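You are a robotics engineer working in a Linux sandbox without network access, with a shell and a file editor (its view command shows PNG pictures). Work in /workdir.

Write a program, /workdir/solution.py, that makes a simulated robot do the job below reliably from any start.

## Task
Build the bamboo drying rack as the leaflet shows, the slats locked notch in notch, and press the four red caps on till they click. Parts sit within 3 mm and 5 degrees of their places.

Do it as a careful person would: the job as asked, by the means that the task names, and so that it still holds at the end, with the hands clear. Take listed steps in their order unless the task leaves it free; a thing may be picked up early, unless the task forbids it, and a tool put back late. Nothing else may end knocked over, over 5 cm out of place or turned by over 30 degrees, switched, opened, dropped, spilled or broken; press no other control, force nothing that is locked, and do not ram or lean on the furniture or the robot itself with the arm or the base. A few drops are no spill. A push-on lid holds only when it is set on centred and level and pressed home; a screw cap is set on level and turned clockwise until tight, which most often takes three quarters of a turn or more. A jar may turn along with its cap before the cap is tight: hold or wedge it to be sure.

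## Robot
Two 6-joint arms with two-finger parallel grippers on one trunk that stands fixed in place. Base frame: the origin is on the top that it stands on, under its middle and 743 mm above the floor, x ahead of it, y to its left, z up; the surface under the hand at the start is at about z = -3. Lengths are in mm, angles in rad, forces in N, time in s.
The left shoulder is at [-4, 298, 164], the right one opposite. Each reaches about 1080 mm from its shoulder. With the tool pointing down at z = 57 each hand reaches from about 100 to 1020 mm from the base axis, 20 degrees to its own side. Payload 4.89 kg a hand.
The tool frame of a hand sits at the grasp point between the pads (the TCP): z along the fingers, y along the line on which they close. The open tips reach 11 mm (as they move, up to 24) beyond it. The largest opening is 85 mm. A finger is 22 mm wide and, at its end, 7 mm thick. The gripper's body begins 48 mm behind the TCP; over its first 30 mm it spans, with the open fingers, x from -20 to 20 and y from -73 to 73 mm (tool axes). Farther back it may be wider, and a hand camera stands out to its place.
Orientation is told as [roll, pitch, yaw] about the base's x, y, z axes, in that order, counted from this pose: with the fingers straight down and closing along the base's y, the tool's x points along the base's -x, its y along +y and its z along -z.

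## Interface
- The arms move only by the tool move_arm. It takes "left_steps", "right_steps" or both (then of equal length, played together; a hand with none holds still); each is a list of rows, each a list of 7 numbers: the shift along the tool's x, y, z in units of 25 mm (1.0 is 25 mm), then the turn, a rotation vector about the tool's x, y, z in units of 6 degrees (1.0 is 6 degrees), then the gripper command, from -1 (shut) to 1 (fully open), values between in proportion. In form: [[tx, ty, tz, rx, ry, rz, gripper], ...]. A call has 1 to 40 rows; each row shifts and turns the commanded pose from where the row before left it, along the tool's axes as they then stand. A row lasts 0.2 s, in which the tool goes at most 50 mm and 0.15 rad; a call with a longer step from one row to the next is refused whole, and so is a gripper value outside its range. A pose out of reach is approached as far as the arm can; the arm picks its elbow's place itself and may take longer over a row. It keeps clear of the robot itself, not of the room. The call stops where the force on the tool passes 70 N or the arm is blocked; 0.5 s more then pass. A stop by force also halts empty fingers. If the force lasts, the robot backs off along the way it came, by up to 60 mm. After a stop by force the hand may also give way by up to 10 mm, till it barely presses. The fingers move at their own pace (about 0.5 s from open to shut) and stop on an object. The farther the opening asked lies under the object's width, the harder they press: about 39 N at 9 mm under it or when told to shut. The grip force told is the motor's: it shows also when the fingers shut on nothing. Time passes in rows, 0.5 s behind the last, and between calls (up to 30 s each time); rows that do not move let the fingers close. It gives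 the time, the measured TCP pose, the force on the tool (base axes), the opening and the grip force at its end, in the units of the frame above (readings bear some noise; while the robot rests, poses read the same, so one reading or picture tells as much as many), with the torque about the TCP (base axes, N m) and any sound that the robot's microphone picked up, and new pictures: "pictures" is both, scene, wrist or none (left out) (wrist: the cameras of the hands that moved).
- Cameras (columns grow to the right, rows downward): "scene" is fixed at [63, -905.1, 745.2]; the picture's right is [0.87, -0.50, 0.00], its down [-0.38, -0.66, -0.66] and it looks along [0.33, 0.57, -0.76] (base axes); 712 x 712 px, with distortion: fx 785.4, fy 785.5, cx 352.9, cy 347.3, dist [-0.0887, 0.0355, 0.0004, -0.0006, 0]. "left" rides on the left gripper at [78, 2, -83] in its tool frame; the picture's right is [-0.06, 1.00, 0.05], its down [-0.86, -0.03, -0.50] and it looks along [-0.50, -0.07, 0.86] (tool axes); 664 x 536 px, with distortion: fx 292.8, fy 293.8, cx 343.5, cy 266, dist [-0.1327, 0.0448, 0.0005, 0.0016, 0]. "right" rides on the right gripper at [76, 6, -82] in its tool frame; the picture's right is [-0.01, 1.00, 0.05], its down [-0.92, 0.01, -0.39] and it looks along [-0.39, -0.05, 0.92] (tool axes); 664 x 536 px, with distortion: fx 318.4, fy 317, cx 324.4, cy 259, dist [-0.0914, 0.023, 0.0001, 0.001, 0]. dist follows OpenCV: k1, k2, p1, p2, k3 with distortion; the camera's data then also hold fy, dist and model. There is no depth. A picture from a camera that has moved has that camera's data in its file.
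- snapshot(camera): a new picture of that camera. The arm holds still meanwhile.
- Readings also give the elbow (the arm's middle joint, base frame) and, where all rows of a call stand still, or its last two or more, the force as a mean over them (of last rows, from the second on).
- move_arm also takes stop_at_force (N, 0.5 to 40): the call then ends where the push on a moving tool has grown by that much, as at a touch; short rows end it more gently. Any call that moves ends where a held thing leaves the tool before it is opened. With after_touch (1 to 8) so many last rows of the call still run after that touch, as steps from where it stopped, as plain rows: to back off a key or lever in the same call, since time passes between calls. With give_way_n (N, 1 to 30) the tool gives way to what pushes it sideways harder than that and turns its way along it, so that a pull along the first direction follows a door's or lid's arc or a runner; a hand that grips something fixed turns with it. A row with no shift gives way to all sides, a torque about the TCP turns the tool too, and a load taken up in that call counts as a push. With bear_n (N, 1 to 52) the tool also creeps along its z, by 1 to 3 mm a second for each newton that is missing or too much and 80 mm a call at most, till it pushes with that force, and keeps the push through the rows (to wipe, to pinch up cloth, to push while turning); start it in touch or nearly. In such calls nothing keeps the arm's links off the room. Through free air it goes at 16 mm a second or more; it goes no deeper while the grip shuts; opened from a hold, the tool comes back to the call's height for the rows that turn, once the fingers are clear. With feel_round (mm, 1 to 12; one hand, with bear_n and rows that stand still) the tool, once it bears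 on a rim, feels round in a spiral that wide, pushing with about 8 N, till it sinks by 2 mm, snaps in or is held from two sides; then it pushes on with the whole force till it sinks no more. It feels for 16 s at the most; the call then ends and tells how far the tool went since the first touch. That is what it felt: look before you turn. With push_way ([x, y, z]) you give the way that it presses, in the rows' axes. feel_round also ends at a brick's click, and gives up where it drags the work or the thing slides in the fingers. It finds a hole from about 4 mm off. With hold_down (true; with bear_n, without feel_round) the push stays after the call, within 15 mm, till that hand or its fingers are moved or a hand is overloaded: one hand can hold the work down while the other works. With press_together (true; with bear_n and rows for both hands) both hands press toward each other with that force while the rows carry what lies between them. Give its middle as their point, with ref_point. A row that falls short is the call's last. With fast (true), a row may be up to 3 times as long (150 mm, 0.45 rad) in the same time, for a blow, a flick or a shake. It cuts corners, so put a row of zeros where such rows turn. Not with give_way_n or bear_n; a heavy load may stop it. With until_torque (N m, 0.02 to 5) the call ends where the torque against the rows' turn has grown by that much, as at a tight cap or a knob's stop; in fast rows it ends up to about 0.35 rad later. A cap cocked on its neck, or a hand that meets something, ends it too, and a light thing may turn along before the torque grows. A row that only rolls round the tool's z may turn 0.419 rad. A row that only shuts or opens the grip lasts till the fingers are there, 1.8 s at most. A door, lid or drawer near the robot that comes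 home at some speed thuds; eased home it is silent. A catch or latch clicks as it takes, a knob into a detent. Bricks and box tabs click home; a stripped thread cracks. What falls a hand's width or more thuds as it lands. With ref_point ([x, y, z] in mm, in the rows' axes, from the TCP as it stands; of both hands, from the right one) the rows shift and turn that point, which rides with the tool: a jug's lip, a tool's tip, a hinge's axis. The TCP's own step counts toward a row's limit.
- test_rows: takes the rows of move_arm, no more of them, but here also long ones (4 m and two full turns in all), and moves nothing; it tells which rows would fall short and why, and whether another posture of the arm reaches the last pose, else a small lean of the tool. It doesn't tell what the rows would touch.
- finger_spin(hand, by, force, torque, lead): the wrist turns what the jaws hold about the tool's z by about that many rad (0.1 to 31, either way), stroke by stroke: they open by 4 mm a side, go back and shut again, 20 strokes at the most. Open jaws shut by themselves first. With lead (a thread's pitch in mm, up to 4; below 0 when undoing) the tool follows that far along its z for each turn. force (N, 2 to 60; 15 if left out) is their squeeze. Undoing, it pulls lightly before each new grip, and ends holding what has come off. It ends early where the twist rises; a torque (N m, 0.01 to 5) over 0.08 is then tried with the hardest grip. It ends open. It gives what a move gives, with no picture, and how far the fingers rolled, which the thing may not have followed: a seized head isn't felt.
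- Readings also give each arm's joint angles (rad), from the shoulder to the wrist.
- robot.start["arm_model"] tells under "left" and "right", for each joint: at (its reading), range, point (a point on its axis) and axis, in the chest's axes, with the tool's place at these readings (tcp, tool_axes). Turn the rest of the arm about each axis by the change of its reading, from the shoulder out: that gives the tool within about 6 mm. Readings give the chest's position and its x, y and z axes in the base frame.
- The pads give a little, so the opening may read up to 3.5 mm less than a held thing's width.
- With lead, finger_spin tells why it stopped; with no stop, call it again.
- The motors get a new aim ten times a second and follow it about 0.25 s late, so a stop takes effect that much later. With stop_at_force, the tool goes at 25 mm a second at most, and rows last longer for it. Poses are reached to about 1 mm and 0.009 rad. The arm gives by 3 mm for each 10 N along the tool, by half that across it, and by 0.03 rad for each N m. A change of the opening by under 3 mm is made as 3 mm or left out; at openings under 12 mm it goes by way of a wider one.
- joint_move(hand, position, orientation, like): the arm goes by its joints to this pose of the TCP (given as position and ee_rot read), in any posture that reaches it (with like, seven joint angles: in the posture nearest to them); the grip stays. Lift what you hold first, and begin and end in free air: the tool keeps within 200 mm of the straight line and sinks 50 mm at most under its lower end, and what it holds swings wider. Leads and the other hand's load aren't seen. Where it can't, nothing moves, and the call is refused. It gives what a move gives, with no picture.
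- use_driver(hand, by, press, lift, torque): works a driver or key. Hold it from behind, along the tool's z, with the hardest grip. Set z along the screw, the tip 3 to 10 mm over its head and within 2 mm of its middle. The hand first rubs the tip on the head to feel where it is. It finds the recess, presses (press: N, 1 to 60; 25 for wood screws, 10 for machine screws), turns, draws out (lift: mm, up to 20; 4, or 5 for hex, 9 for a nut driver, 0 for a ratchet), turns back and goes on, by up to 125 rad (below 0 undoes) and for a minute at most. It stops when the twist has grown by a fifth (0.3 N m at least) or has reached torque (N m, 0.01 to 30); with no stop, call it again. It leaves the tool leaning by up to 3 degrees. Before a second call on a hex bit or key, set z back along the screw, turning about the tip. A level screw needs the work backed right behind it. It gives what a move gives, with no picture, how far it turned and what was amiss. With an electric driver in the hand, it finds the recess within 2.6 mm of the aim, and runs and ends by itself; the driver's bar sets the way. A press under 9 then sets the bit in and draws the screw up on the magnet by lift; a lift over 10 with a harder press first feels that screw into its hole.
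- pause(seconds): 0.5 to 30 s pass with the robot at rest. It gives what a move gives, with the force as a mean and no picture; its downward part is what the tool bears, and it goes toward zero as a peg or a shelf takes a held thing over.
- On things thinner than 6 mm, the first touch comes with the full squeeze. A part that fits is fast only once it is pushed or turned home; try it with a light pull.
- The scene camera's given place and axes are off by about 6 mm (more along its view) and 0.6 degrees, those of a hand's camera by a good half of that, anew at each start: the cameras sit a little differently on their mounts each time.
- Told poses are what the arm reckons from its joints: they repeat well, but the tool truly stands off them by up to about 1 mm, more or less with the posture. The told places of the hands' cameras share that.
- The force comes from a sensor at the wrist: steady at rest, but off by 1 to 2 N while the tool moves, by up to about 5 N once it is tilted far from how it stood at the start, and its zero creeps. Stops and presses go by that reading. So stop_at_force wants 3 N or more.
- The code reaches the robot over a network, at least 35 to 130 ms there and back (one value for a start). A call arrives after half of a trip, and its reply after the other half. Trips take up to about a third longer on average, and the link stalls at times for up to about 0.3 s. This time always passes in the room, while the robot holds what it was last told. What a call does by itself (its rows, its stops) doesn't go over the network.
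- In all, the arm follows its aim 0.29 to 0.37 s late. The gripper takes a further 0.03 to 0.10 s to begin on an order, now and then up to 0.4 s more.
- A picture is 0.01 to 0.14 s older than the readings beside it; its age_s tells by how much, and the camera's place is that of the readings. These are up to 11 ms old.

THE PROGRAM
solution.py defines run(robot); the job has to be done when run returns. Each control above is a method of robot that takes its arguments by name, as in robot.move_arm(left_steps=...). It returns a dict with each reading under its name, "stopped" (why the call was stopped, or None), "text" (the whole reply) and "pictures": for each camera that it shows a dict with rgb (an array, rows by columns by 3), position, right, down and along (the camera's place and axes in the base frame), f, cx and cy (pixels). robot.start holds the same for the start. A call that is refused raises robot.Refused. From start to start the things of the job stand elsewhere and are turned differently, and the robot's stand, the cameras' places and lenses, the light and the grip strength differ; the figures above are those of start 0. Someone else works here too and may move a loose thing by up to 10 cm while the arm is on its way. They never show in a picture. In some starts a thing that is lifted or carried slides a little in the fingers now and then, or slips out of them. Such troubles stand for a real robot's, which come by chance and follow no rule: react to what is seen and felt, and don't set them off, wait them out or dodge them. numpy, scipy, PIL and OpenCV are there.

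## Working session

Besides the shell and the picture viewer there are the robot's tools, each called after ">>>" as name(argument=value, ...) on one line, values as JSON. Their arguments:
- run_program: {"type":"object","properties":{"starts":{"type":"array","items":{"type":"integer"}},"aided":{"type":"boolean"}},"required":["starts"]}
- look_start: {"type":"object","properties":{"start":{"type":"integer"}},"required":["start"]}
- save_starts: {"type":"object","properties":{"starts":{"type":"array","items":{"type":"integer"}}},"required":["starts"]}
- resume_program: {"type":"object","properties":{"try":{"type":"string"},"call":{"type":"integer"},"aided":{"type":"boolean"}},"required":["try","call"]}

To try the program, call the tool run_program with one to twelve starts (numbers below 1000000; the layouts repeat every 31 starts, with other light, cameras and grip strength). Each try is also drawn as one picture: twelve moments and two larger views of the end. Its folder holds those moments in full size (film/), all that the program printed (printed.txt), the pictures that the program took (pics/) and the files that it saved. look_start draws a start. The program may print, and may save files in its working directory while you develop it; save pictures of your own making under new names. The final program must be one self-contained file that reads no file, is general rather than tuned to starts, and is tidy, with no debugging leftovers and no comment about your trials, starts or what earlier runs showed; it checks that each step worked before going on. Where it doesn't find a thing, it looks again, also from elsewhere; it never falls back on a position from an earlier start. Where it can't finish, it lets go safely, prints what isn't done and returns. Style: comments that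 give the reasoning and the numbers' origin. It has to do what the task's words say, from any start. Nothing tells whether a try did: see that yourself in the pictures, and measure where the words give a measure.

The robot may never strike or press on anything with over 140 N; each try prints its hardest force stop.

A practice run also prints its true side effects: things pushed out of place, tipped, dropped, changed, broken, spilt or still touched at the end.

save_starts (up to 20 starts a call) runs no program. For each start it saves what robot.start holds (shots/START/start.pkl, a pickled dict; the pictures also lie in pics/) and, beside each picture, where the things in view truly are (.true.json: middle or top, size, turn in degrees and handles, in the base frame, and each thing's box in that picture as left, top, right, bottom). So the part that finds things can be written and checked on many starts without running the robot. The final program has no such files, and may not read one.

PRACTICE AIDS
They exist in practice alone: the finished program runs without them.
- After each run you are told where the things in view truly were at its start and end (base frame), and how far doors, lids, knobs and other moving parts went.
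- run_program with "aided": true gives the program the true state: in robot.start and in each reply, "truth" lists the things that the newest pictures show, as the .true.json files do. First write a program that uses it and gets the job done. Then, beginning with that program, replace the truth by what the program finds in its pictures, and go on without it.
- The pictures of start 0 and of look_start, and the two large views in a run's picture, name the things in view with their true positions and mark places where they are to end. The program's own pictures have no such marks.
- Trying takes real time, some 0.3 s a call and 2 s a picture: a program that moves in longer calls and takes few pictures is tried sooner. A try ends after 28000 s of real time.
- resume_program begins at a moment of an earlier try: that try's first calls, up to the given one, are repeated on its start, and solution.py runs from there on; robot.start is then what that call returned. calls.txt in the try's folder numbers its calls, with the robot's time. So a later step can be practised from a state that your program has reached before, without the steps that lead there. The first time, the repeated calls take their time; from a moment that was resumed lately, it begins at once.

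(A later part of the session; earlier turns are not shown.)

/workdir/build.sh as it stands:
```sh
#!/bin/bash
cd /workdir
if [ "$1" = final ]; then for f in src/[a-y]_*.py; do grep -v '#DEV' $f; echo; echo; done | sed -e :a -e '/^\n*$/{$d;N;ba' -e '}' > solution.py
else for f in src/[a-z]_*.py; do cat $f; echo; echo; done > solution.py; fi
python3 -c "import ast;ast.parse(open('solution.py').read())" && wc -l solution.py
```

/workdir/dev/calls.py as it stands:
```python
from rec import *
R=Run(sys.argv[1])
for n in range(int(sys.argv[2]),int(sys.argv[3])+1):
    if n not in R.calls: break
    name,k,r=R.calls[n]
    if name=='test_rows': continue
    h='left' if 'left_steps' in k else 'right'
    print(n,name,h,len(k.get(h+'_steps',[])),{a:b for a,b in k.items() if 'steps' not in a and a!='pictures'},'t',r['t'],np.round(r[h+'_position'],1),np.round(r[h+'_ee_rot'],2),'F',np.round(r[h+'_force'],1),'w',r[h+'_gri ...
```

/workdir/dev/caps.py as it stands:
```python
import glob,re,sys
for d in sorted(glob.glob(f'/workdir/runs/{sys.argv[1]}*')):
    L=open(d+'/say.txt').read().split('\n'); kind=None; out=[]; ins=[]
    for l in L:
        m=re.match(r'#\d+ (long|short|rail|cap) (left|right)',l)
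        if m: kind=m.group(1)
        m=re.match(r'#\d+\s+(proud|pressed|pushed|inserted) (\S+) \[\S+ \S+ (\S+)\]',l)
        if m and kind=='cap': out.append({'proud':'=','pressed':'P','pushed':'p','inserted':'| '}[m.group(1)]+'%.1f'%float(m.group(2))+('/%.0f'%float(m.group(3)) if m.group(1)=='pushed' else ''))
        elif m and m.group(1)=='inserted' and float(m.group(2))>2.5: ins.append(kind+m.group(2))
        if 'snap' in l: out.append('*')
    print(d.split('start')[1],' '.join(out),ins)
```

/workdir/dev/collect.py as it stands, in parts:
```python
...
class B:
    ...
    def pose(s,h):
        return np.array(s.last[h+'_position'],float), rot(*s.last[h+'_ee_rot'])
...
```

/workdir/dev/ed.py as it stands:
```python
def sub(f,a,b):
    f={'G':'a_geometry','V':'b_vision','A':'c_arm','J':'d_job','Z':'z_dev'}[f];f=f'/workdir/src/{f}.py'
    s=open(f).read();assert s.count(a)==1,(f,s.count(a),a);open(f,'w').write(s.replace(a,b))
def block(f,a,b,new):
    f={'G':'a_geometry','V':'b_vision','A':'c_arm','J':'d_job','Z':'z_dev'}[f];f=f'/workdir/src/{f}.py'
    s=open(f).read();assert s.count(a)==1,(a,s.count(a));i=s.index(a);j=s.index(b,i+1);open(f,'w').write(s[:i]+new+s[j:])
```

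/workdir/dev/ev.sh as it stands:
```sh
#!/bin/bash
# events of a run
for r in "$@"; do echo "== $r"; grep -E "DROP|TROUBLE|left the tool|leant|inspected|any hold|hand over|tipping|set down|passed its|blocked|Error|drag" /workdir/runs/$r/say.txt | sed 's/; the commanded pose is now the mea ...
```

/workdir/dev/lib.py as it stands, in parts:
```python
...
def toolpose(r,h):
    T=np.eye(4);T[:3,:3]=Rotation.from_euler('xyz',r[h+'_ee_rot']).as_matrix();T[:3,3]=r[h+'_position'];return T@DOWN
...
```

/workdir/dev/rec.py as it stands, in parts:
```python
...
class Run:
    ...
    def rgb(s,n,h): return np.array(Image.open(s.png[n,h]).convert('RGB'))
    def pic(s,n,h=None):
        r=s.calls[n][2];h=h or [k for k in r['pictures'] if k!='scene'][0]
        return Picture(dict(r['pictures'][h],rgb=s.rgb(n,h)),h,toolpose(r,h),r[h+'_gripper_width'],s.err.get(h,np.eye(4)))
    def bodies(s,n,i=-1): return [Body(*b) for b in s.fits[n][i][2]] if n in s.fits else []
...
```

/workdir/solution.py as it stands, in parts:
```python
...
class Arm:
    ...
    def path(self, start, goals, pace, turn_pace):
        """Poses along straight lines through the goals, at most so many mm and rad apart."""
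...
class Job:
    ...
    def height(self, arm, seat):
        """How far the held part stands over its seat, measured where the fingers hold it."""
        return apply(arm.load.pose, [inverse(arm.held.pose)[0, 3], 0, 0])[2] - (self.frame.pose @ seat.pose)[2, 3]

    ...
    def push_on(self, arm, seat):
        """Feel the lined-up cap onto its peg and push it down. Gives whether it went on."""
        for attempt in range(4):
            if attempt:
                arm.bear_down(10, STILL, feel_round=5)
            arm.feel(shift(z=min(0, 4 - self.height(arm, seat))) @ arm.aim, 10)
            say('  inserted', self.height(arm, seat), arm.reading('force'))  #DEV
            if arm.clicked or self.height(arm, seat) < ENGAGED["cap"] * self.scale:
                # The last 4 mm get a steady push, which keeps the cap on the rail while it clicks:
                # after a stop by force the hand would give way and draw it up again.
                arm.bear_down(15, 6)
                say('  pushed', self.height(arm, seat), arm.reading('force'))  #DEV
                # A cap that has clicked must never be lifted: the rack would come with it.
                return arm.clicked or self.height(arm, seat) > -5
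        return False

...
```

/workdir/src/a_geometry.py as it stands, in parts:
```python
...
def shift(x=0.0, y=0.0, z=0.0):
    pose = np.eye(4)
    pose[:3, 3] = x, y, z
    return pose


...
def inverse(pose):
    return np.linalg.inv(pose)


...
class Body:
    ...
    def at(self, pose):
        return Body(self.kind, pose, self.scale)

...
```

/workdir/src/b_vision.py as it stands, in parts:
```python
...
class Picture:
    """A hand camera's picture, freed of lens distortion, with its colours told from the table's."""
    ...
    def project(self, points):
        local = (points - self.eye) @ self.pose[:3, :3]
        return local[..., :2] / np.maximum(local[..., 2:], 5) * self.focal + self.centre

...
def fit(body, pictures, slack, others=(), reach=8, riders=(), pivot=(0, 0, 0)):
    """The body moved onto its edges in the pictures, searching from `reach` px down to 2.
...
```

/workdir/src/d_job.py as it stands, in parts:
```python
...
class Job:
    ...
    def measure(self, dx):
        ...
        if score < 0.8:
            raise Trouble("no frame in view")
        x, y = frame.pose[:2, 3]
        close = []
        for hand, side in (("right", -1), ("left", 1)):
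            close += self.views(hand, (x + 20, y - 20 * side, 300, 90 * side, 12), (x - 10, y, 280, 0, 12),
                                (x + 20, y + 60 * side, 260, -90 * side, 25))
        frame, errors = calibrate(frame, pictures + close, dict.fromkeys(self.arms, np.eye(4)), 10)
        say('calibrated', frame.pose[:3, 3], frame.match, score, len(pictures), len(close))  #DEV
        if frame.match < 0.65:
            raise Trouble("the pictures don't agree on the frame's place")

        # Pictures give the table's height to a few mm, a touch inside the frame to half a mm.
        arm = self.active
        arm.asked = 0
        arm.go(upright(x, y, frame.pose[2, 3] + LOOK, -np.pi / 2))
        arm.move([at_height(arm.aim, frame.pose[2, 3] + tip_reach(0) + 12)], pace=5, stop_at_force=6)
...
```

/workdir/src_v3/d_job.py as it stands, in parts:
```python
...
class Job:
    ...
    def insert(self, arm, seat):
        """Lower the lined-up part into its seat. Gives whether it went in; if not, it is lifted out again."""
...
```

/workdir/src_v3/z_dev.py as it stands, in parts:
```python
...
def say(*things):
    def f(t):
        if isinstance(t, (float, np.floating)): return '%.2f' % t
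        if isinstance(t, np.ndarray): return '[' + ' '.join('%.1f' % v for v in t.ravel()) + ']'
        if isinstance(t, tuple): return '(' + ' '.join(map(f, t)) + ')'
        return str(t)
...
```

>>> run_program(starts=[558,400,571,417,522,410,501,507], aided=true)

```text
start 558: the program ran to its end; ended at 862 s after 361 calls; force stops 0; side effects: none; picture: runs/031_start558/film.png
truly, at the start (base frame, mm): rack frame middle [280.0, -171.0, 24.0], turned -2.0 degrees; long slat middle [385.0, -307.0, 5.0], turned 6.0 degrees; short slat middle [355.0, -639.0, 5.0], turned 7.0 degrees; long slat middle [403.0, -341.0, 5.0], turned 9.0 degrees; short slat middle [462.0, -501.0, 5.0], turned 1.0 degrees; long slat middle [422.0, -383.0, 5.0], turned -174.0 degrees; short slat middle [396.0, -554.0, 5.0], turned 6.0 degrees; long slat middle [411.0, -581.0, 5.0], turned -174.0 degrees; short slat middle [292.0, 28.0, 5.0], turned 8.0 degrees; top rail middle [269.0, 101.0, 3.0], turned 3.0 degrees; top rail middle [379.0, -460.0, 3.0], turned 12.0 degrees; peg cap middle [468.0, -6.0, 5.0], turned 154.0 degrees; peg cap middle [451.0, 73.0, 5.0], turned -23.0 degrees; peg cap middle [489.0, -167.0, 5.0], turned 97.0 degrees; peg cap middle [456.0, -182.0, 5.0], turned -144.0 degrees; leaflet middle [631.0, -142.0, 130.0], turned -82.0 degrees
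truly, at the end (base frame, mm): rack frame middle [279.0, -172.0, 24.0], turned -2.0 degrees; long slat middle [280.0, -115.0, 16.0], turned -2.0 degrees; short slat middle [207.0, -170.0, 22.0], turned 88.0 degrees; long slat middle [279.0, -153.0, 16.0], turned -2.0 degrees; short slat middle [303.0, -173.0, 22.0], turned 88.0 degrees; long slat middle [278.0, -191.0, 16.0], turned 178.0 degrees; short slat middle [255.0, -171.0, 22.0], turned 88.0 degrees; long slat middle [276.0, -229.0, 16.0], turned -2.0 degrees; short slat middle [350.0, -175.0, 22.0], turned 88.0 degrees; top rail middle [283.0, -77.0, 35.0], turned -2.0 degrees; top rail middle [275.0, -268.0, 35.0], turned -2.0 degrees; peg cap middle [398.0, -81.0, 49.0], turned -174.0 degrees; peg cap middle [166.0, -72.0, 49.0], turned 125.0 degrees; peg cap middle [159.0, -263.0, 49.0], turned 103.0 degrees; peg cap middle [392.0, -272.0, 49.0], turned -180.0 degrees
rail: the part isn't where it was
The rack is built and its four caps are pressed on.

start 400: the program ran to its end; ended at 924 s after 379 calls; force stops 0; side effects: none; picture: runs/031_start400/film.png
truly, at the start (base frame, mm): rack frame middle [304.0, -41.0, 24.0], turned -96.0 degrees; long slat middle [304.0, -222.0, 3.0], turned -3.0 degrees; short slat middle [298.0, -395.0, 3.0], turned -10.0 degrees; long slat middle [323.0, -276.0, 3.0], turned -9.0 degrees; short slat middle [286.0, -445.0, 3.0], turned -6.0 degrees; long slat middle [299.0, -303.0, 3.0], turned 171.0 degrees; short slat middle [276.0, -496.0, 3.0], turned -5.0 degrees; long slat middle [312.0, -354.0, 3.0], turned -6.0 degrees; short slat middle [236.0, -558.0, 3.0], turned -12.0 degrees; top rail middle [387.0, 221.0, 1.0],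 turned -7.0 degrees; top rail middle [424.0, 148.0, 1.0], turned -10.0 degrees; peg cap middle [462.0, 22.0, 3.0], turned 86.0 degrees; peg cap middle [466.0, 99.0, 3.0], turned -44.0 degrees; peg cap middle [450.0, -140.0, 3.0], turned 43.0 degrees; peg cap middle [474.0, -11.0, 3.0], turned -170.0 degrees; satay middle [453.0, 270.0, 10.0], turned -85.0 degrees
truly, at the end (base frame, mm): rack frame middle [254.0, -32.0, 24.0], turned -96.0 degrees; long slat middle [318.0, -39.0, 16.0], turned 84.0 degrees; short slat middle [246.0, -112.0, 22.0], turned -6.0 degrees; long slat middle [275.0, -35.0, 16.0], turned 84.0 degrees; short slat middle [252.0, -59.0, 22.0], turned -6.0 degrees; long slat middle [233.0, -30.0, 16.0], turned -96.0 degrees; short slat middle [257.0, -6.0, 22.0], turned -6.0 degrees; long slat middle [190.0, -25.0, 16.0], turned 84.0 degrees; short slat middle [262.0, 47.0, 22.0], turned -6.0 degrees; top rail middle [148.0, -21.0, 37.0], turned -96.0 degrees; top rail middle [360.0, -43.0, 37.0], turned -96.0 degrees; peg cap middle [161.0, 108.0, 52.0], turned -162.0 degrees; peg cap middle [373.0, 87.0, 52.0], turned -5.0 degrees; peg cap middle [347.0, -172.0, 52.0], turned -8.0 degrees; peg cap middle [135.0, -151.0, 52.0], turned 106.0 degrees; pink food colour bottle middle [358.0, -749.0, 401.0], turned -97.0 degrees
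The rack is built and its four caps are pressed on.

start 571: the program ran to its end; ended at 985 s after 399 calls; force stops 0; side effects: none; picture: runs/031_start571/film.png
truly, at the start (base frame, mm): rack frame middle [283.0, -109.0, 23.0], turned -91.0 degrees; long slat middle [233.0, -293.0, 3.0], turned -4.0 degrees; short slat middle [317.0, -372.0, 3.0], turned 171.0 degrees; long slat middle [291.0, -332.0, 3.0], turned -6.0 degrees; short slat middle [306.0, -519.0, 3.0], turned 5.0 degrees; long slat middle [302.0, -465.0, 3.0], turned 3.0 degrees; short slat middle [337.0, -546.0, 3.0], turned 6.0 degrees; long slat middle [295.0, -414.0, 3.0], turned -2.0 degrees; short slat middle [151.0, -612.0, 3.0], turned -9.0 degrees; top rail middle [343.0, 149.0, 2.0], turned 5.0 degrees; top rail middle [288.0, 80.0, 2.0], turned 174.0 degrees; peg cap middle [418.0, -14.0, 3.0], turned 68.0 degrees; peg cap middle [442.0, -123.0, 3.0], turned -172.0 degrees; peg cap middle [407.0, -281.0, 3.0], turned -44.0 degrees; peg cap middle [420.0, -186.0, 3.0], turned 73.0 degrees; leaflet middle [564.0, -173.0, 128.0], turned -91.0 degrees
truly, at the end (base frame, mm): rack frame middle [283.0, -110.0, 23.0], turned -91.0 degrees; long slat middle [224.0, -108.0, 15.0], turned 89.0 degrees; short slat middle [282.0, -183.0, 21.0], turned 179.0 degrees; long slat middle [342.0, -111.0, 15.0], turned 89.0 degrees; short slat middle [282.0, -134.0, 21.0], turned -1.0 degrees; long slat middle [264.0, -109.0, 15.0], turned -91.0 degrees; short slat middle [284.0, -85.0, 21.0], turned -1.0 degrees; long slat middle [302.0, -110.0, 15.0], turned -91.0 degrees; short slat middle [285.0, -37.0, 21.0], turned -1.0 degrees; top rail middle [185.0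, -108.0, 35.0], turned -91.0 degrees; top rail middle [381.0, -112.0, 35.0], turned 89.0 degrees; peg cap middle [384.0, 8.0, 49.0], turned 112.0 degrees; peg cap middle [188.0, 12.0, 49.0], turned -45.0 degrees; peg cap middle [379.0, -232.0, 49.0], turned -90.0 degrees; peg cap middle [182.0, -227.0, 49.0], turned -127.0 degrees
truly, parts that move: sample box wall top turns from 90 (shut) to 0 (open) degrees: -0 at the start, -0 to -0 on the way, -0 at the end
long slat: the part has slipped out of the fingers
The rack is built and its four caps are pressed on.

start 417: the program ran to its end; ended at 951 s after 383 calls; force stops 0; side effects: none; picture: runs/031_start417/film.png
truly, at the start (base frame, mm): rack frame middle [276.0, -103.0, 23.0], turned -90.0 degrees; long slat middle [294.0, -520.0, 3.0], turned -171.0 degrees; short slat middle [244.0, -400.0, 3.0], turned -167.0 degrees; long slat middle [305.0, -348.0, 3.0], turned -1.0 degrees; short slat middle [305.0, -288.0, 3.0], turned 178.0 degrees; long slat middle [346.0, -473.0, 3.0], turned -177.0 degrees; short slat middle [359.0, -560.0, 3.0], turned 0.0 degrees; long slat middle [401.0, -417.0, 3.0], turned 9.0 degrees; short slat middle [326.0, -627.0, 3.0], turned -3.0 degrees; top rail middle [239.0, 115.0, 1.0], turned 0.0 degrees; top rail middle [309.0, 71.0, 1.0], turned -1.0 degrees; peg cap middle [278.0, 150.0, 3.0], turned -78.0 degrees; peg cap middle [423.0, -106.0, 3.0], turned 6.0 degrees; peg cap middle [422.0, -188.0, 3.0], turned 11.0 degrees; peg cap middle [423.0, -228.0, 3.0], turned -141.0 degrees; leaflet middle [564.0, -157.0, 128.0], turned -88.0 degrees
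truly, at the end (base frame, mm): rack frame middle [277.0, -104.0, 23.0], turned -90.0 degrees; long slat middle [218.0, -105.0, 15.0], turned 90.0 degrees; short slat middle [277.0, -80.0, 21.0], turned -180.0 degrees; long slat middle [337.0, -104.0, 15.0], turned 90.0 degrees; short slat middle [277.0, -179.0, 21.0], turned -180.0 degrees; long slat middle [257.0, -105.0, 15.0], turned 90.0 degrees; short slat middle [277.0, -130.0, 21.0], turned 0.0 degrees; long slat middle [297.0, -104.0, 15.0], turned 90.0 degrees; short slat middle [276.0, -30.0, 21.0], turned 0.0 degrees; top rail middle [178.0, -105.0, 35.0], turned -90.0 degrees; top rail middle [377.0, -104.0, 35.0], turned -90.0 degrees; peg cap middle [177.0, 16.0, 50.0], turned 31.0 degrees; peg cap middle [376.0, 17.0, 50.0], turned 53.0 degrees; peg cap middle [179.0, -226.0, 50.0], turned 166.0 degrees; peg cap middle [377.0, -225.0, 50.0], turned 174.0 degrees
The rack is built and its four caps are pressed on.

start 522: the program ran to its end; ended at 1026 s after 426 calls; force stops 0; side effects: none; picture: runs/031_start522/film.png
truly, at the start (base frame, mm): rack frame middle [320.0, 7.0, 27.0], turned -92.0 degrees; long slat middle [321.0, -169.0, 6.0], turned -2.0 degrees; short slat middle [223.0, -356.0, 6.0], turned -1.0 degrees; long slat middle [266.0, -225.0, 6.0], turned 175.0 degrees; short slat middle [294.0, -407.0, 6.0], turned -7.0 degrees; long slat middle [275.0, -276.0, 6.0], turned -5.0 degrees; short slat middle [361.0, -453.0, 6.0], turned -1.0 degrees; long slat middle [210.0, -320.0, 6.0], turned -3.0 degrees; short slat middle [254.0, -492.0, 6.0], turned -2.0 degrees; top rail middle [364.0, 250.0, 4.0], turned -4.0 degrees; top rail middle [382.0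, 202.0, 4.0], turned 0.0 degrees; peg cap middle [486.0, 105.0, 6.0], turned 143.0 degrees; peg cap middle [479.0, 20.0, 6.0], turned 94.0 degrees; peg cap middle [442.0, -255.0, 6.0], turned 174.0 degrees; peg cap middle [464.0, -76.0, 6.0], turned -174.0 degrees; pink food colour bottle middle [377.0, -707.0, 404.0], turned -95.0 degrees
truly, at the end (base frame, mm): rack frame middle [321.0, 7.0, 27.0], turned -92.0 degrees; long slat middle [300.0, 8.0, 19.0], turned 88.0 degrees; short slat middle [321.0, -20.0, 25.0], turned -2.0 degrees; long slat middle [386.0, 5.0, 19.0], turned 88.0 degrees; short slat middle [323.0, 34.0, 25.0], turned -2.0 degrees; long slat middle [343.0, 7.0, 19.0], turned 87.0 degrees; short slat middle [318.0, -74.0, 25.0], turned -2.0 degrees; long slat middle [257.0, 10.0, 19.0], turned -92.0 degrees; short slat middle [324.0, 87.0, 25.0], turned -2.0 degrees; top rail middle [214.0, 11.0, 40.0], turned -92.0 degrees; top rail middle [429.0, 3.0, 40.0], turned -92.0 degrees; peg cap middle [434.0, 134.0, 56.0], turned -170.0 degrees; peg cap middle [219.0, 143.0, 56.0], turned -148.0 degrees; peg cap middle [208.0, -120.0, 56.0], turned 41.0 degrees; peg cap middle [423.0, -128.0, 56.0], turned 140.0 degrees; lid middle [377.0, -707.0, 448.0], turned -95.0 degrees
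cap: the part isn't where it was
The rack is built and its four caps are pressed on.

start 410: the program ran to its end; ended at 1323 s after 514 calls; force stops 0; side effects: none; picture: runs/031_start410/film.png
truly, at the start (base frame, mm): rack frame middle [345.0, -124.0, 26.0], turned -82.0 degrees; long slat middle [385.0, -284.0, 6.0], turned 10.0 degrees; short slat middle [373.0, -340.0, 6.0], turned -174.0 degrees; long slat middle [316.0, -507.0, 6.0], turned 174.0 degrees; short slat middle [421.0, -455.0, 6.0], turned 2.0 degrees; long slat middle [434.0, -369.0, 6.0], turned 9.0 degrees; short slat middle [421.0, -402.0, 6.0], turned 11.0 degrees; long slat middle [432.0, -568.0, 6.0], turned 14.0 degrees; short slat middle [583.0, -484.0, 6.0], turned 16.0 degrees; top rail middle [395.0, 144.0, 4.0], turned 5.0 degrees; top rail middle [336.0, 84.0, 4.0], turned -4.0 degrees; peg cap middle [532.0, -90.0, 6.0], turned 129.0 degrees; peg cap middle [561.0, -267.0, 6.0], turned 166.0 degrees; peg cap middle [518.0, 49.0, 6.0], turned -160.0 degrees; peg cap middle [495.0, -152.0, 6.0], turned 85.0 degrees; leaflet middle [666.0, -129.0, 131.0], turned -82.0 degrees
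truly, at the end (base frame, mm): rack frame middle [345.0, -124.0, 26.0], turned -82.0 degrees; long slat middle [404.0, -115.0, 18.0], turned 98.0 degrees; short slat middle [356.0, -198.0, 24.0], turned -172.0 degrees; long slat middle [325.0, -126.0, 18.0], turned 98.0 degrees; short slat middle [342.0, -99.0, 24.0], turned 8.0 degrees; long slat middle [365.0, -121.0, 18.0], turned 98.0 degrees; short slat middle [349.0, -149.0, 24.0], turned 8.0 degrees; long slat middle [286.0, -133.0, 18.0], turned 98.0 degrees; short slat middle [335.0, -50.0, 24.0], turned 8.0 degrees; top rail middle [246.0, -139.0, 38.0], turned -82.0 degrees; top rail middle [444.0, -110.0, 38.0], turned -82.0 degrees; peg cap middle [229.0, -18.0, 52.0], turned -92.0 degrees; peg cap middle [264.0, -258.0, 52.0], turned 50.0 degrees; peg cap middle [427.0, 11.0, 52.0], turned -107.0 degrees; peg cap middle [461.0, -230.0, 52.0], turned 43.0 degrees
long slat: the part isn't where it was
short slat: the part has slipped out of the fingers
short slat: the part has slipped out of the fingers
short slat: the part has slipped out of the fingers
The rack is built and its four caps are pressed on.

start 501: the program ran to its end; ended at 797 s after 326 calls; force stops 0; side effects: none; picture: runs/031_start501/film.png
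truly, at the start (base frame, mm): rack frame middle [339.0, -15.0, 20.0], turned -83.0 degrees; long slat middle [371.0, -201.0, 1.0], turned 8.0 degrees; short slat middle [440.0, -379.0, 1.0], turned 7.0 degrees; long slat middle [401.0, -230.0, 1.0], turned 8.0 degrees; short slat middle [387.0, -424.0, 1.0], turned -7.0 degrees; long slat middle [388.0, -308.0, 1.0], turned 5.0 degrees; short slat middle [334.0, -475.0, 1.0], turned -177.0 degrees; long slat middle [403.0, -340.0, 1.0], turned 7.0 degrees; short slat middle [379.0, -530.0, 1.0], turned 15.0 degrees; top rail middle [314.0, 215.0, 0.0], turned 3.0 degrees; top rail middle [468.0, 165.0, 0.0], turned -3.0 degrees; peg cap middle [462.0, 85.0, 1.0], turned 134.0 degrees; peg cap middle [511.0, -62.0, 1.0], turned 28.0 degrees; peg cap middle [489.0, -14.0, 1.0], turned 115.0 degrees; peg cap middle [500.0, -128.0, 1.0], turned 11.0 degrees; leaflet middle [636.0, -76.0, 126.0], turned -80.0 degrees
truly, at the end (base frame, mm): rack frame middle [340.0, -15.0, 20.0], turned -83.0 degrees; long slat middle [396.0, -8.0, 13.0], turned 97.0 degrees; short slat middle [350.0, -86.0, 18.0], turned 7.0 degrees; long slat middle [359.0, -13.0, 13.0], turned 97.0 degrees; short slat middle [343.0, -39.0, 18.0], turned 7.0 degrees; long slat middle [321.0, -18.0, 13.0], turned 97.0 degrees; short slat middle [337.0, 8.0, 18.0], turned -172.0 degrees; long slat middle [284.0, -23.0, 13.0], turned 97.0 degrees; short slat middle [330.0, 55.0, 18.0], turned 7.0 degrees; top rail middle [247.0, -28.0, 32.0], turned -82.0 degrees; top rail middle [434.0, -3.0, 32.0], turned -83.0 degrees; peg cap middle [419.0, 111.0, 45.0], turned -174.0 degrees; peg cap middle [231.0, 87.0, 45.0], turned 150.0 degrees; peg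 cap middle [261.0, -142.0, 45.0], turned 0.0 degrees; peg cap middle [449.0, -118.0, 45.0], turned -19.0 degrees
The rack is built and its four caps are pressed on.

start 507: the program ran to its end; ended at 970 s after 391 calls; force stops 0; side effects: none; picture: runs/031_start507/film.png
truly, at the start (base frame, mm): rack frame middle [247.0, -13.0, 26.0], turned -5.0 degrees; long slat middle [341.0, -182.0, 6.0], turned -2.0 degrees; short slat middle [363.0, -366.0, 6.0], turned -170.0 degrees; long slat middle [336.0, -229.0, 6.0], turned -1.0 degrees; short slat middle [284.0, -424.0, 6.0], turned -3.0 degrees; long slat middle [299.0, -460.0, 6.0], turned 175.0 degrees; short slat middle [326.0, -280.0, 6.0], turned 179.0 degrees; long slat middle [349.0, -312.0, 6.0], turned -1.0 degrees; short slat middle [338.0, -506.0, 6.0], turned -4.0 degrees; top rail middle [344.0, 232.0, 4.0], turned 1.0 degrees; top rail middle [339.0, 124.0, 4.0], turned -6.0 degrees; peg cap middle [360.0, 167.0, 6.0], turned -106.0 degrees; peg cap middle [460.0, -68.0, 6.0], turned -14.0 degrees; peg cap middle [463.0, -135.0, 6.0], turned -165.0 degrees; peg cap middle [463.0, 67.0, 6.0], turned 122.0 degrees; leaflet middle [602.0, -66.0, 131.0], turned -91.0 degrees
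truly, at the end (base frame, mm): rack frame middle [246.0, -13.0, 26.0], turned -5.0 degrees; long slat middle [251.0, 46.0, 18.0], turned -5.0 degrees; short slat middle [270.0, -15.0, 24.0], turned -95.0 degrees; long slat middle [247.0, 7.0, 18.0], turned -5.0 degrees; short slat middle [222.0, -11.0, 24.0], turned 85.0 degrees; long slat middle [240.0, -72.0, 18.0], turned -5.0 degrees; short slat middle [320.0, -20.0, 24.0], turned -95.0 degrees; long slat middle [244.0, -33.0, 18.0], turned -5.0 degrees; short slat middle [172.0, -6.0, 24.0], turned 85.0 degrees; top rail middle [237.0, -111.0, 38.0], turned -5.0 degrees; top rail middle [255.0, 85.0, 38.0], turned -6.0 degrees; peg cap middle [135.0, 96.0, 52.0], turned 34.0 degrees; peg cap middle [117.0, -100.0, 52.0], turned -175.0 degrees; peg cap middle [357.0, -122.0, 52.0], turned 165.0 degrees; peg cap middle [375.0, 74.0, 52.0], turned 141.0 degrees; pink food colour bottle middle [428.0, -705.0, 405.0], turned -91.0 degrees
short slat: the part has slipped out of the fingers
The rack is built and its four caps are pressed on.
```

```bash
cd /workdir && python3 dev/caps.py 031; dev/ev.sh 031_start410 031_start571 031_start507 | grep -v "any hold\|set down" | cut -c1-125; for s in 558 522; do grep -B3 "TROUBLE" runs/031_start$s/say.txt | cut -c1-110; grep -A14 TROUBLE runs/031_start$s/say.txt | grep inspected | cut -c1-90; done; grep -h "calibrated\|shelf" runs/031*/say.txt | awk '{printf "%s ", $0; if(NR%4==0) print ""}' | sed 's/calibrated//g; s/#[0-9]* //g' | cut -c1-170
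```

```text
400 | 4.0 * p-2.6/12 =0.5 | 4.2 * p-2.5/16 =0.4 | 3.4 * p-2.7/14 =0.8 | 3.9 * p-2.1/16 =0.8 []
410 | 4.3 * p-3.2/13 =0.7 | 4.1 * p-1.8/14 =0.3 | 3.3 * p-1.2/15 =0.6 | 3.1 * p-2.1/15 =0.6 []
417 | 3.6 * p0.4/15 =0.6 | 4.6 * p-1.1/15 =0.5 | 3.7 * p-0.1/14 =0.5 | 3.6 * p-1.2/14 =0.3 []
501 | 4.0 * p-1.5/16 =0.6 | 3.6 * p-0.8/15 =0.4 | 4.1 * p0.0/14 =0.2 | 3.8 * p-1.1/14 =0.2 []
507 | 3.7 * p-2.4/15 =0.3 | 4.2 * p-1.8/12 =0.7 | 4.2 * p-2.3/11 =0.6 | 5.0 * p-1.9/15 =0.6 []
522 | 4.0 * p0.4/16 =-0.1 | 4.4 * p-0.3/15 =-0.2 | 5.0 * p0.3/15 =0.5 | 3.2 * p0.3/16 =0.2 []
558 | 3.9 * p-1.2/15 =0.3 | 3.7 * p-2.3/13 =0.2 | 3.4 * p-0.6/14 =0.3 | 4.8 * p-2.8/11 =0.4 ['rail18.78']
571 | 4.6 * p-2.6/13 =0.0 | 14.1 * | 3.6 p0.4/13 =-0.1 | 4.8 * p-0.9/15 =-0.1 | 4.3 * p-2.5/14 =0.0 []
== 031_start410
#51   inspected 5 short [377.7 -341.6 12.8] 1.37 -> [372.7 -340.9 6.6] 0 [-0.0 -0.0] [85, 88, 40, 42, 72, 74, 39, 52] 
#56 TROUBLE the part isn't where it was
#165    ! 461.10 ['row 6 (right hand): the held thing left the tool']
#199   inspected 5 short [357.3 -354.6 13.0] 1.33 -> [357.2 -353.8 4.3] 1 [0.0 0.0] [35, 58, 89, 88, 43, 43, 68, 71] 
#204   hand over [320.0 -240.0 85.8] 180.00 0.00 [303.3 -311.3 6.0]
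#209    ! 566.00 ['row 5 (right hand): the held thing left the tool']
#244   inspected 5 short [363.4 -352.4 8.8] 1.33 -> [358.5 -351.5 4.4] 1 [0.0 0.0] [37, 59, 89, 91, 37, 42, 68, 69] 
#249   hand over [320.0 -240.0 85.8] 180.00 0.00 [303.3 -311.3 6.0]
#277   inspected 5 short [307.7 -310.5 10.9] 1.38 -> [302.8 -310.5 6.5] 0 [0.0 0.0] [84, 85, 37, 56, 72, 72, 39, 52] 
#302    ! 808.70 ['row 4 (right hand): the held thing left the tool']
#337   inspected 5 short [413.6 -403.5 13.0] 1.39 -> [417.5 -402.7 6.7] 0 [-0.0 -0.0] [80, 83, 45, 51, 68, 70, 40, 43] 
== 031_start571
#96    ! 261.30 ['row 5 (right hand): the held thing left the tool']
#132   inspected 5 long [311.6 -465.5 10.8] 1.34 -> [310.6 -465.2 3.7] 0 [0.0 -0.0] [94, 94, 49, 66, 81, 81, 45, 51] 
== 031_start507
#154    ! 392.60 ['row 8 (right hand): the held thing left the tool']
#188   inspected 5 short [312.1 -376.5 9.1] 1.35 -> [307.4 -376.2 4.7] 3 [0.0 0.0] [41, 70, 70, 70, 38, 52, 93, 94] 
#193   hand over [320.0 -180.0 86.0] 4.96 180.00 [341.2 -182.0 6.0]
#223   inspected 5 short [342.1 -182.0 9.3] 1.39 -> [338.7 -181.4 6.6] 0 [0.0 -0.0] [96, 97, 34, 59, 75, 76, 41, 50] 
#220 rail right [378.9 -460.0] 12.18 -2.11 0.00 176.69
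#221   part [-0.3 0.3 -0.1 -0.0 0.1 -1.0] 1.00 (0.96 0.00 1.00) 0.16
#222   part [0.0 0.0 0.0 0.0 0.0 0.0] 0.00 (0.00 0.00 0.86) 3.00
#222 TROUBLE the part isn't where it was
#257   inspected 5 rail [420.5 -400.5 8.5] 1.34 -> [419.2 -400.5 3.2] 0 [0.0 -0.0] [99, 99
#348 cap left [486.6 105.1] 0.00 42.63 0.00 390.76
#350   part [-0.3 0.0 -0.0 0.0 -0.0 0.0] 1.00 (0.91 0.00 1.00) 0.29
#351   part [0.0 0.0 0.0 -0.0 0.0 -0.0] 0.00 (0.00 0.00 1.00) 3.00
#351 TROUBLE the part isn't where it was
#385   inspected 5 cap [488.1 174.0 5.0] 1.49 -> [488.1 174.3 6.4] 0 [0.0 -0.0] [100, 100,
shelf [265.2 -617.4] -7.45  [303.9 -41.1 -5.9] 0.89 1.22 10 6  [303.9 -41.0 -5.5] 0.89 1.06 shelf [271.1 -617.6] -6.88 
shelf [466.4 -684.0] 11.46  [344.7 -124.0 -2.8] 0.89 1.39 10 6  [344.7 -124.0 -2.0] 0.89 1.00 shelf [463.4 -684.0] 11.46 
shelf [313.0 -689.0] 2.86  [277.1 -103.8 -4.8] 0.90 1.32 10 6  [277.1 -103.8 -4.5] 0.90 0.99 shelf [316.0 -688.8] 2.29 
shelf [448.4 -596.0] 11.46  [339.2 -14.1 -5.8] 0.92 1.40 10 6  [339.2 -14.1 -5.8] 0.92 0.94 shelf [448.4 -592.0] 11.46 
shelf [325.0 -587.6] -1.15  [246.4 -12.3 -1.8] 0.90 1.48 10 6  [246.4 -12.3 -1.7] 0.90 0.99 shelf [325.0 -588.0] 0.00 
shelf [283.1 -582.4] -4.58  [320.5 7.0 -3.3] 0.89 1.19 10 6  [320.5 7.1 -2.0] 0.89 1.07 shelf [286.1 -578.4] -4.58 
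shelf [433.3 -691.2] 9.17  [280.3 -171.5 -2.3] 0.90 1.40 10 6  [280.2 -171.5 -2.5] 0.90 0.95 shelf [436.3 -699.2] 9.17 
shelf [283.0 -700.2] 0.57  [282.9 -109.3 -5.9] 0.88 1.36 10 6  [282.9 -109.3 -4.2] 0.88 0.98 shelf [286.0 -691.8] -0.57 
```

```bash
cd /workdir && n=$(grep "inserted 14" runs/031_start571/say.txt | sed 's/#\([0-9]*\).*/\1/'); grep -B4 "inserted 14" runs/031_start571/say.txt | cut -c1-120; python3 dev/calls.py 031_start571 $((n-1)) $((n+4)) | sed "s/'push_way': \[[^]]*\]//" | cut -c1-200; grep -A2 "inserted 14" runs/031_start571/say.txt | cut -c1-420; grep -B4 -A7 "inserted 18" runs/031_start558/say.txt | cut -c1-120
```

```text
#341   part [-0.1 0.3 -0.0 -0.0 -0.0 -0.0] 1.00 (0.84 0.00 1.00) 0.28
#346   held [-2.5 -0.0 -0.0 -0.0 0.0 -0.0] 0.52 [0.3 0.3 0.5 1.0 1.0 1.0] 17.10 3
#346   frame [-0.9 0.2 0.0 -1.0 0.2 0.5] 0.78
#348    trim [0.4 -0.7 0.4 -0.6]
#349   inserted 14.12 [-0.2 0.3 0.0]
348 move_arm right 5 {} t 869.0 [ 179.2 -227.2   81.7] [0.   0.   2.86] F [-0.4  0.1 -0.4] w 17.1 g 23.3  
349 move_arm right 13 {'stop_at_force': 10} t 870.5 [ 179.4 -227.1   81.6] [0.   0.   2.86] F [-0.2  0.3  0. ] w 17.1 g 24.2  stopped in row 5 (right hand): the force on the tool changed by as much as
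350 move_arm right 3 {'bear_n': 10, , 'feel_round': 5} t 874.7 [ 181.4 -227.    71.2] [-0.    0.    2.86] F [0.7 1.4 0.1] w 17.1 g 23.6 snap stopped in row 3 (right hand): it sank and bears again, or 
351 move_arm right 2 {'stop_at_force': 10} t 875.8 [ 181.3 -227.    71.1] [-0.    0.    2.86] F [-0.1  1.3 -0.4] w 17.1 g 24.0  
352 move_arm right 6 {'bear_n': 15, } t 877.7 [ 182.1 -227.3   67.9] [-0.    0.01  2.86] F [-4.9 -2.8 12.7] w 17.1 g 23.3  
353 move_arm right 3 {} t 879.6 [ 182.1 -227.4   67.8] [-0.    0.    2.86] F [-0.4  0.2  0. ] w 24.7 g 0.0  
#349   inserted 14.12 [-0.2 0.3 0.0]
#350    ! 874.70 ['the right tool went since the first touch: [2.1, -0.1, -10.3]', 'heard: snap', 'stopped in row 3 (right hand): it sank and bears again, or is held from two sides; the commanded pose is now the measured one']
#351   inserted 3.62 [-0.1 1.3 -0.4]
#200   held [-0.0 0.2 0.1 0.0 -2.6 -1.9] 0.90 [0.1 0.1 0.6 3.0 8.8 1.0] 19.20 3
#200   frame [-0.3 0.1 0.2 -0.8 -1.7 -1.0] 0.89
#202    trim [-0.9 -0.1 -1.0 -0.6]
#203    trim [-0.2 0.7 -0.2 0.2]
#204   inserted 18.78 [0.1 -0.5 -0.2]
#206   held [0.0 0.2 0.1 -0.0 -3.7 0.8] 0.90 [0.1 0.1 0.6 3.0 8.8 1.0] 19.20 3
#206   frame [-0.1 0.1 0.1 -1.0 -1.7 -0.0] 0.91
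#208    trim [0.1 -0.7 0.1 -0.9]
#209    trim [-0.1 0.3 -0.1 0.1]
#210   inserted -0.50 [0.0 -0.1 0.4]
#214   proud 0.02 [0.4 0.4 1.2]
#216   frame [0.2 0.1 0.1 -1.1 -1.5 0.1] 0.91
```

```bash
cd /workdir/dev && cat > capfit.py <<'E'
from rec import *
ims=[]
for d in sorted(glob.glob('/workdir/runs/0[23]*_*')):
    if not glob.glob(d+'/say.txt'): continue
    L=[l for l in open(d+'/say.txt') if '  held' in l and '1.0 1.0 1.0]' in l and float(l.split(']')[1].split()[0])<0.9]
    if not L: continue
    R=Run(d); grey={}
    for n,c in R.calls.items():
        for h in c[2].get('pictures',{}):
            if n and h!='scene' and h not in grey: grey[h]=R.pic(n,h).grey
    for l in L:
        n=int(l.split()[0][1:])
        if n not in R.fits: continue
        r=R.calls[n][2]; h=[k for k in r['pictures']][0]
        p=Picture(dict(r['pictures'][h],rgb=R.rgb(n,h)),h,toolpose(r,h),r[h+'_gripper_width'],R.err[h],grey[h])
        b=R.bodies(n,0)[1]; dx=np.array(l.split('[')[1].split(']')[0].split()[:3],float); b0=b.at(b.pose@shift(*-dx))
        F=[fit(b0,[p],[3,.5,.5,.001,.001,.001],reach=k) for k in(3,4,16,40)]
        print(d[-13:],n,' '.join('%.1f/%.2f'%((inverse(b0.pose)@f.pose)[0,3],f.match) for f in F))
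        u,v=p.project(b0.middle).astype(int); ims.append(p.rgb[v-70:v+70,u-60:u+60])
Image.fromarray(np.hstack(ims)).save('../v/m.png')
E
python3 capfit.py
```

```text
/020_start170 351 -1.2/0.52 -1.2/0.52 -1.2/0.52 -1.2/0.52
/020_start183 474 -0.2/0.23 1.7/0.58 1.7/0.58 1.7/0.58
/022_start197 332 0.1/0.10 -0.0/0.07 -4.1/0.59 -4.1/0.59
026_start1022 338 0.7/0.68 0.7/0.68 0.7/0.68 0.7/0.64
/026_start403 337 1.6/0.59 1.6/0.56 1.6/0.56 1.6/0.56
/031_start410 437 0.1/0.86 0.1/0.82 0.1/0.82 0.1/0.82
/031_start571 346 0.6/0.19 -2.5/0.52 -2.5/0.50 -2.5/0.50
```

View /workdir/v/m.png

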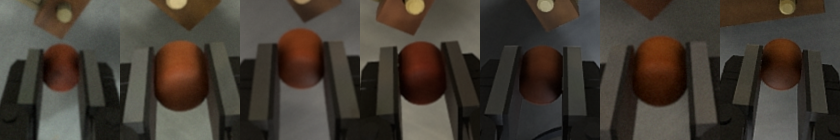

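```bash
cd /workdir && python3 - <<'E'
import sys; sys.path.insert(0,'dev')
from ed import *
sub('J','''                # A cap that has clicked must never be lifted: the rack would come with it.
                return arm.clicked or self.height(arm, seat) > -5
''','''                # A cap that has clicked must never be lifted: the rack would come with it. One that
                # hasn't may slide a few mm in the fingers, but beside the rail it sinks by 12 or more.
                return arm.clicked or self.height(arm, seat) > -8
''')
E
./build.sh final && python3 dev/lint.py | grep -v "leftover.*say" && md5sum solution.py && cp solution.py dev/final_v2.py
```

```text
1721 solution.py
undefined set()
no docstring: ['__init__', '__init__', '__init__', '__init__']
cc46b1fccd8f5bcd77f4da40067d230f  solution.py
```

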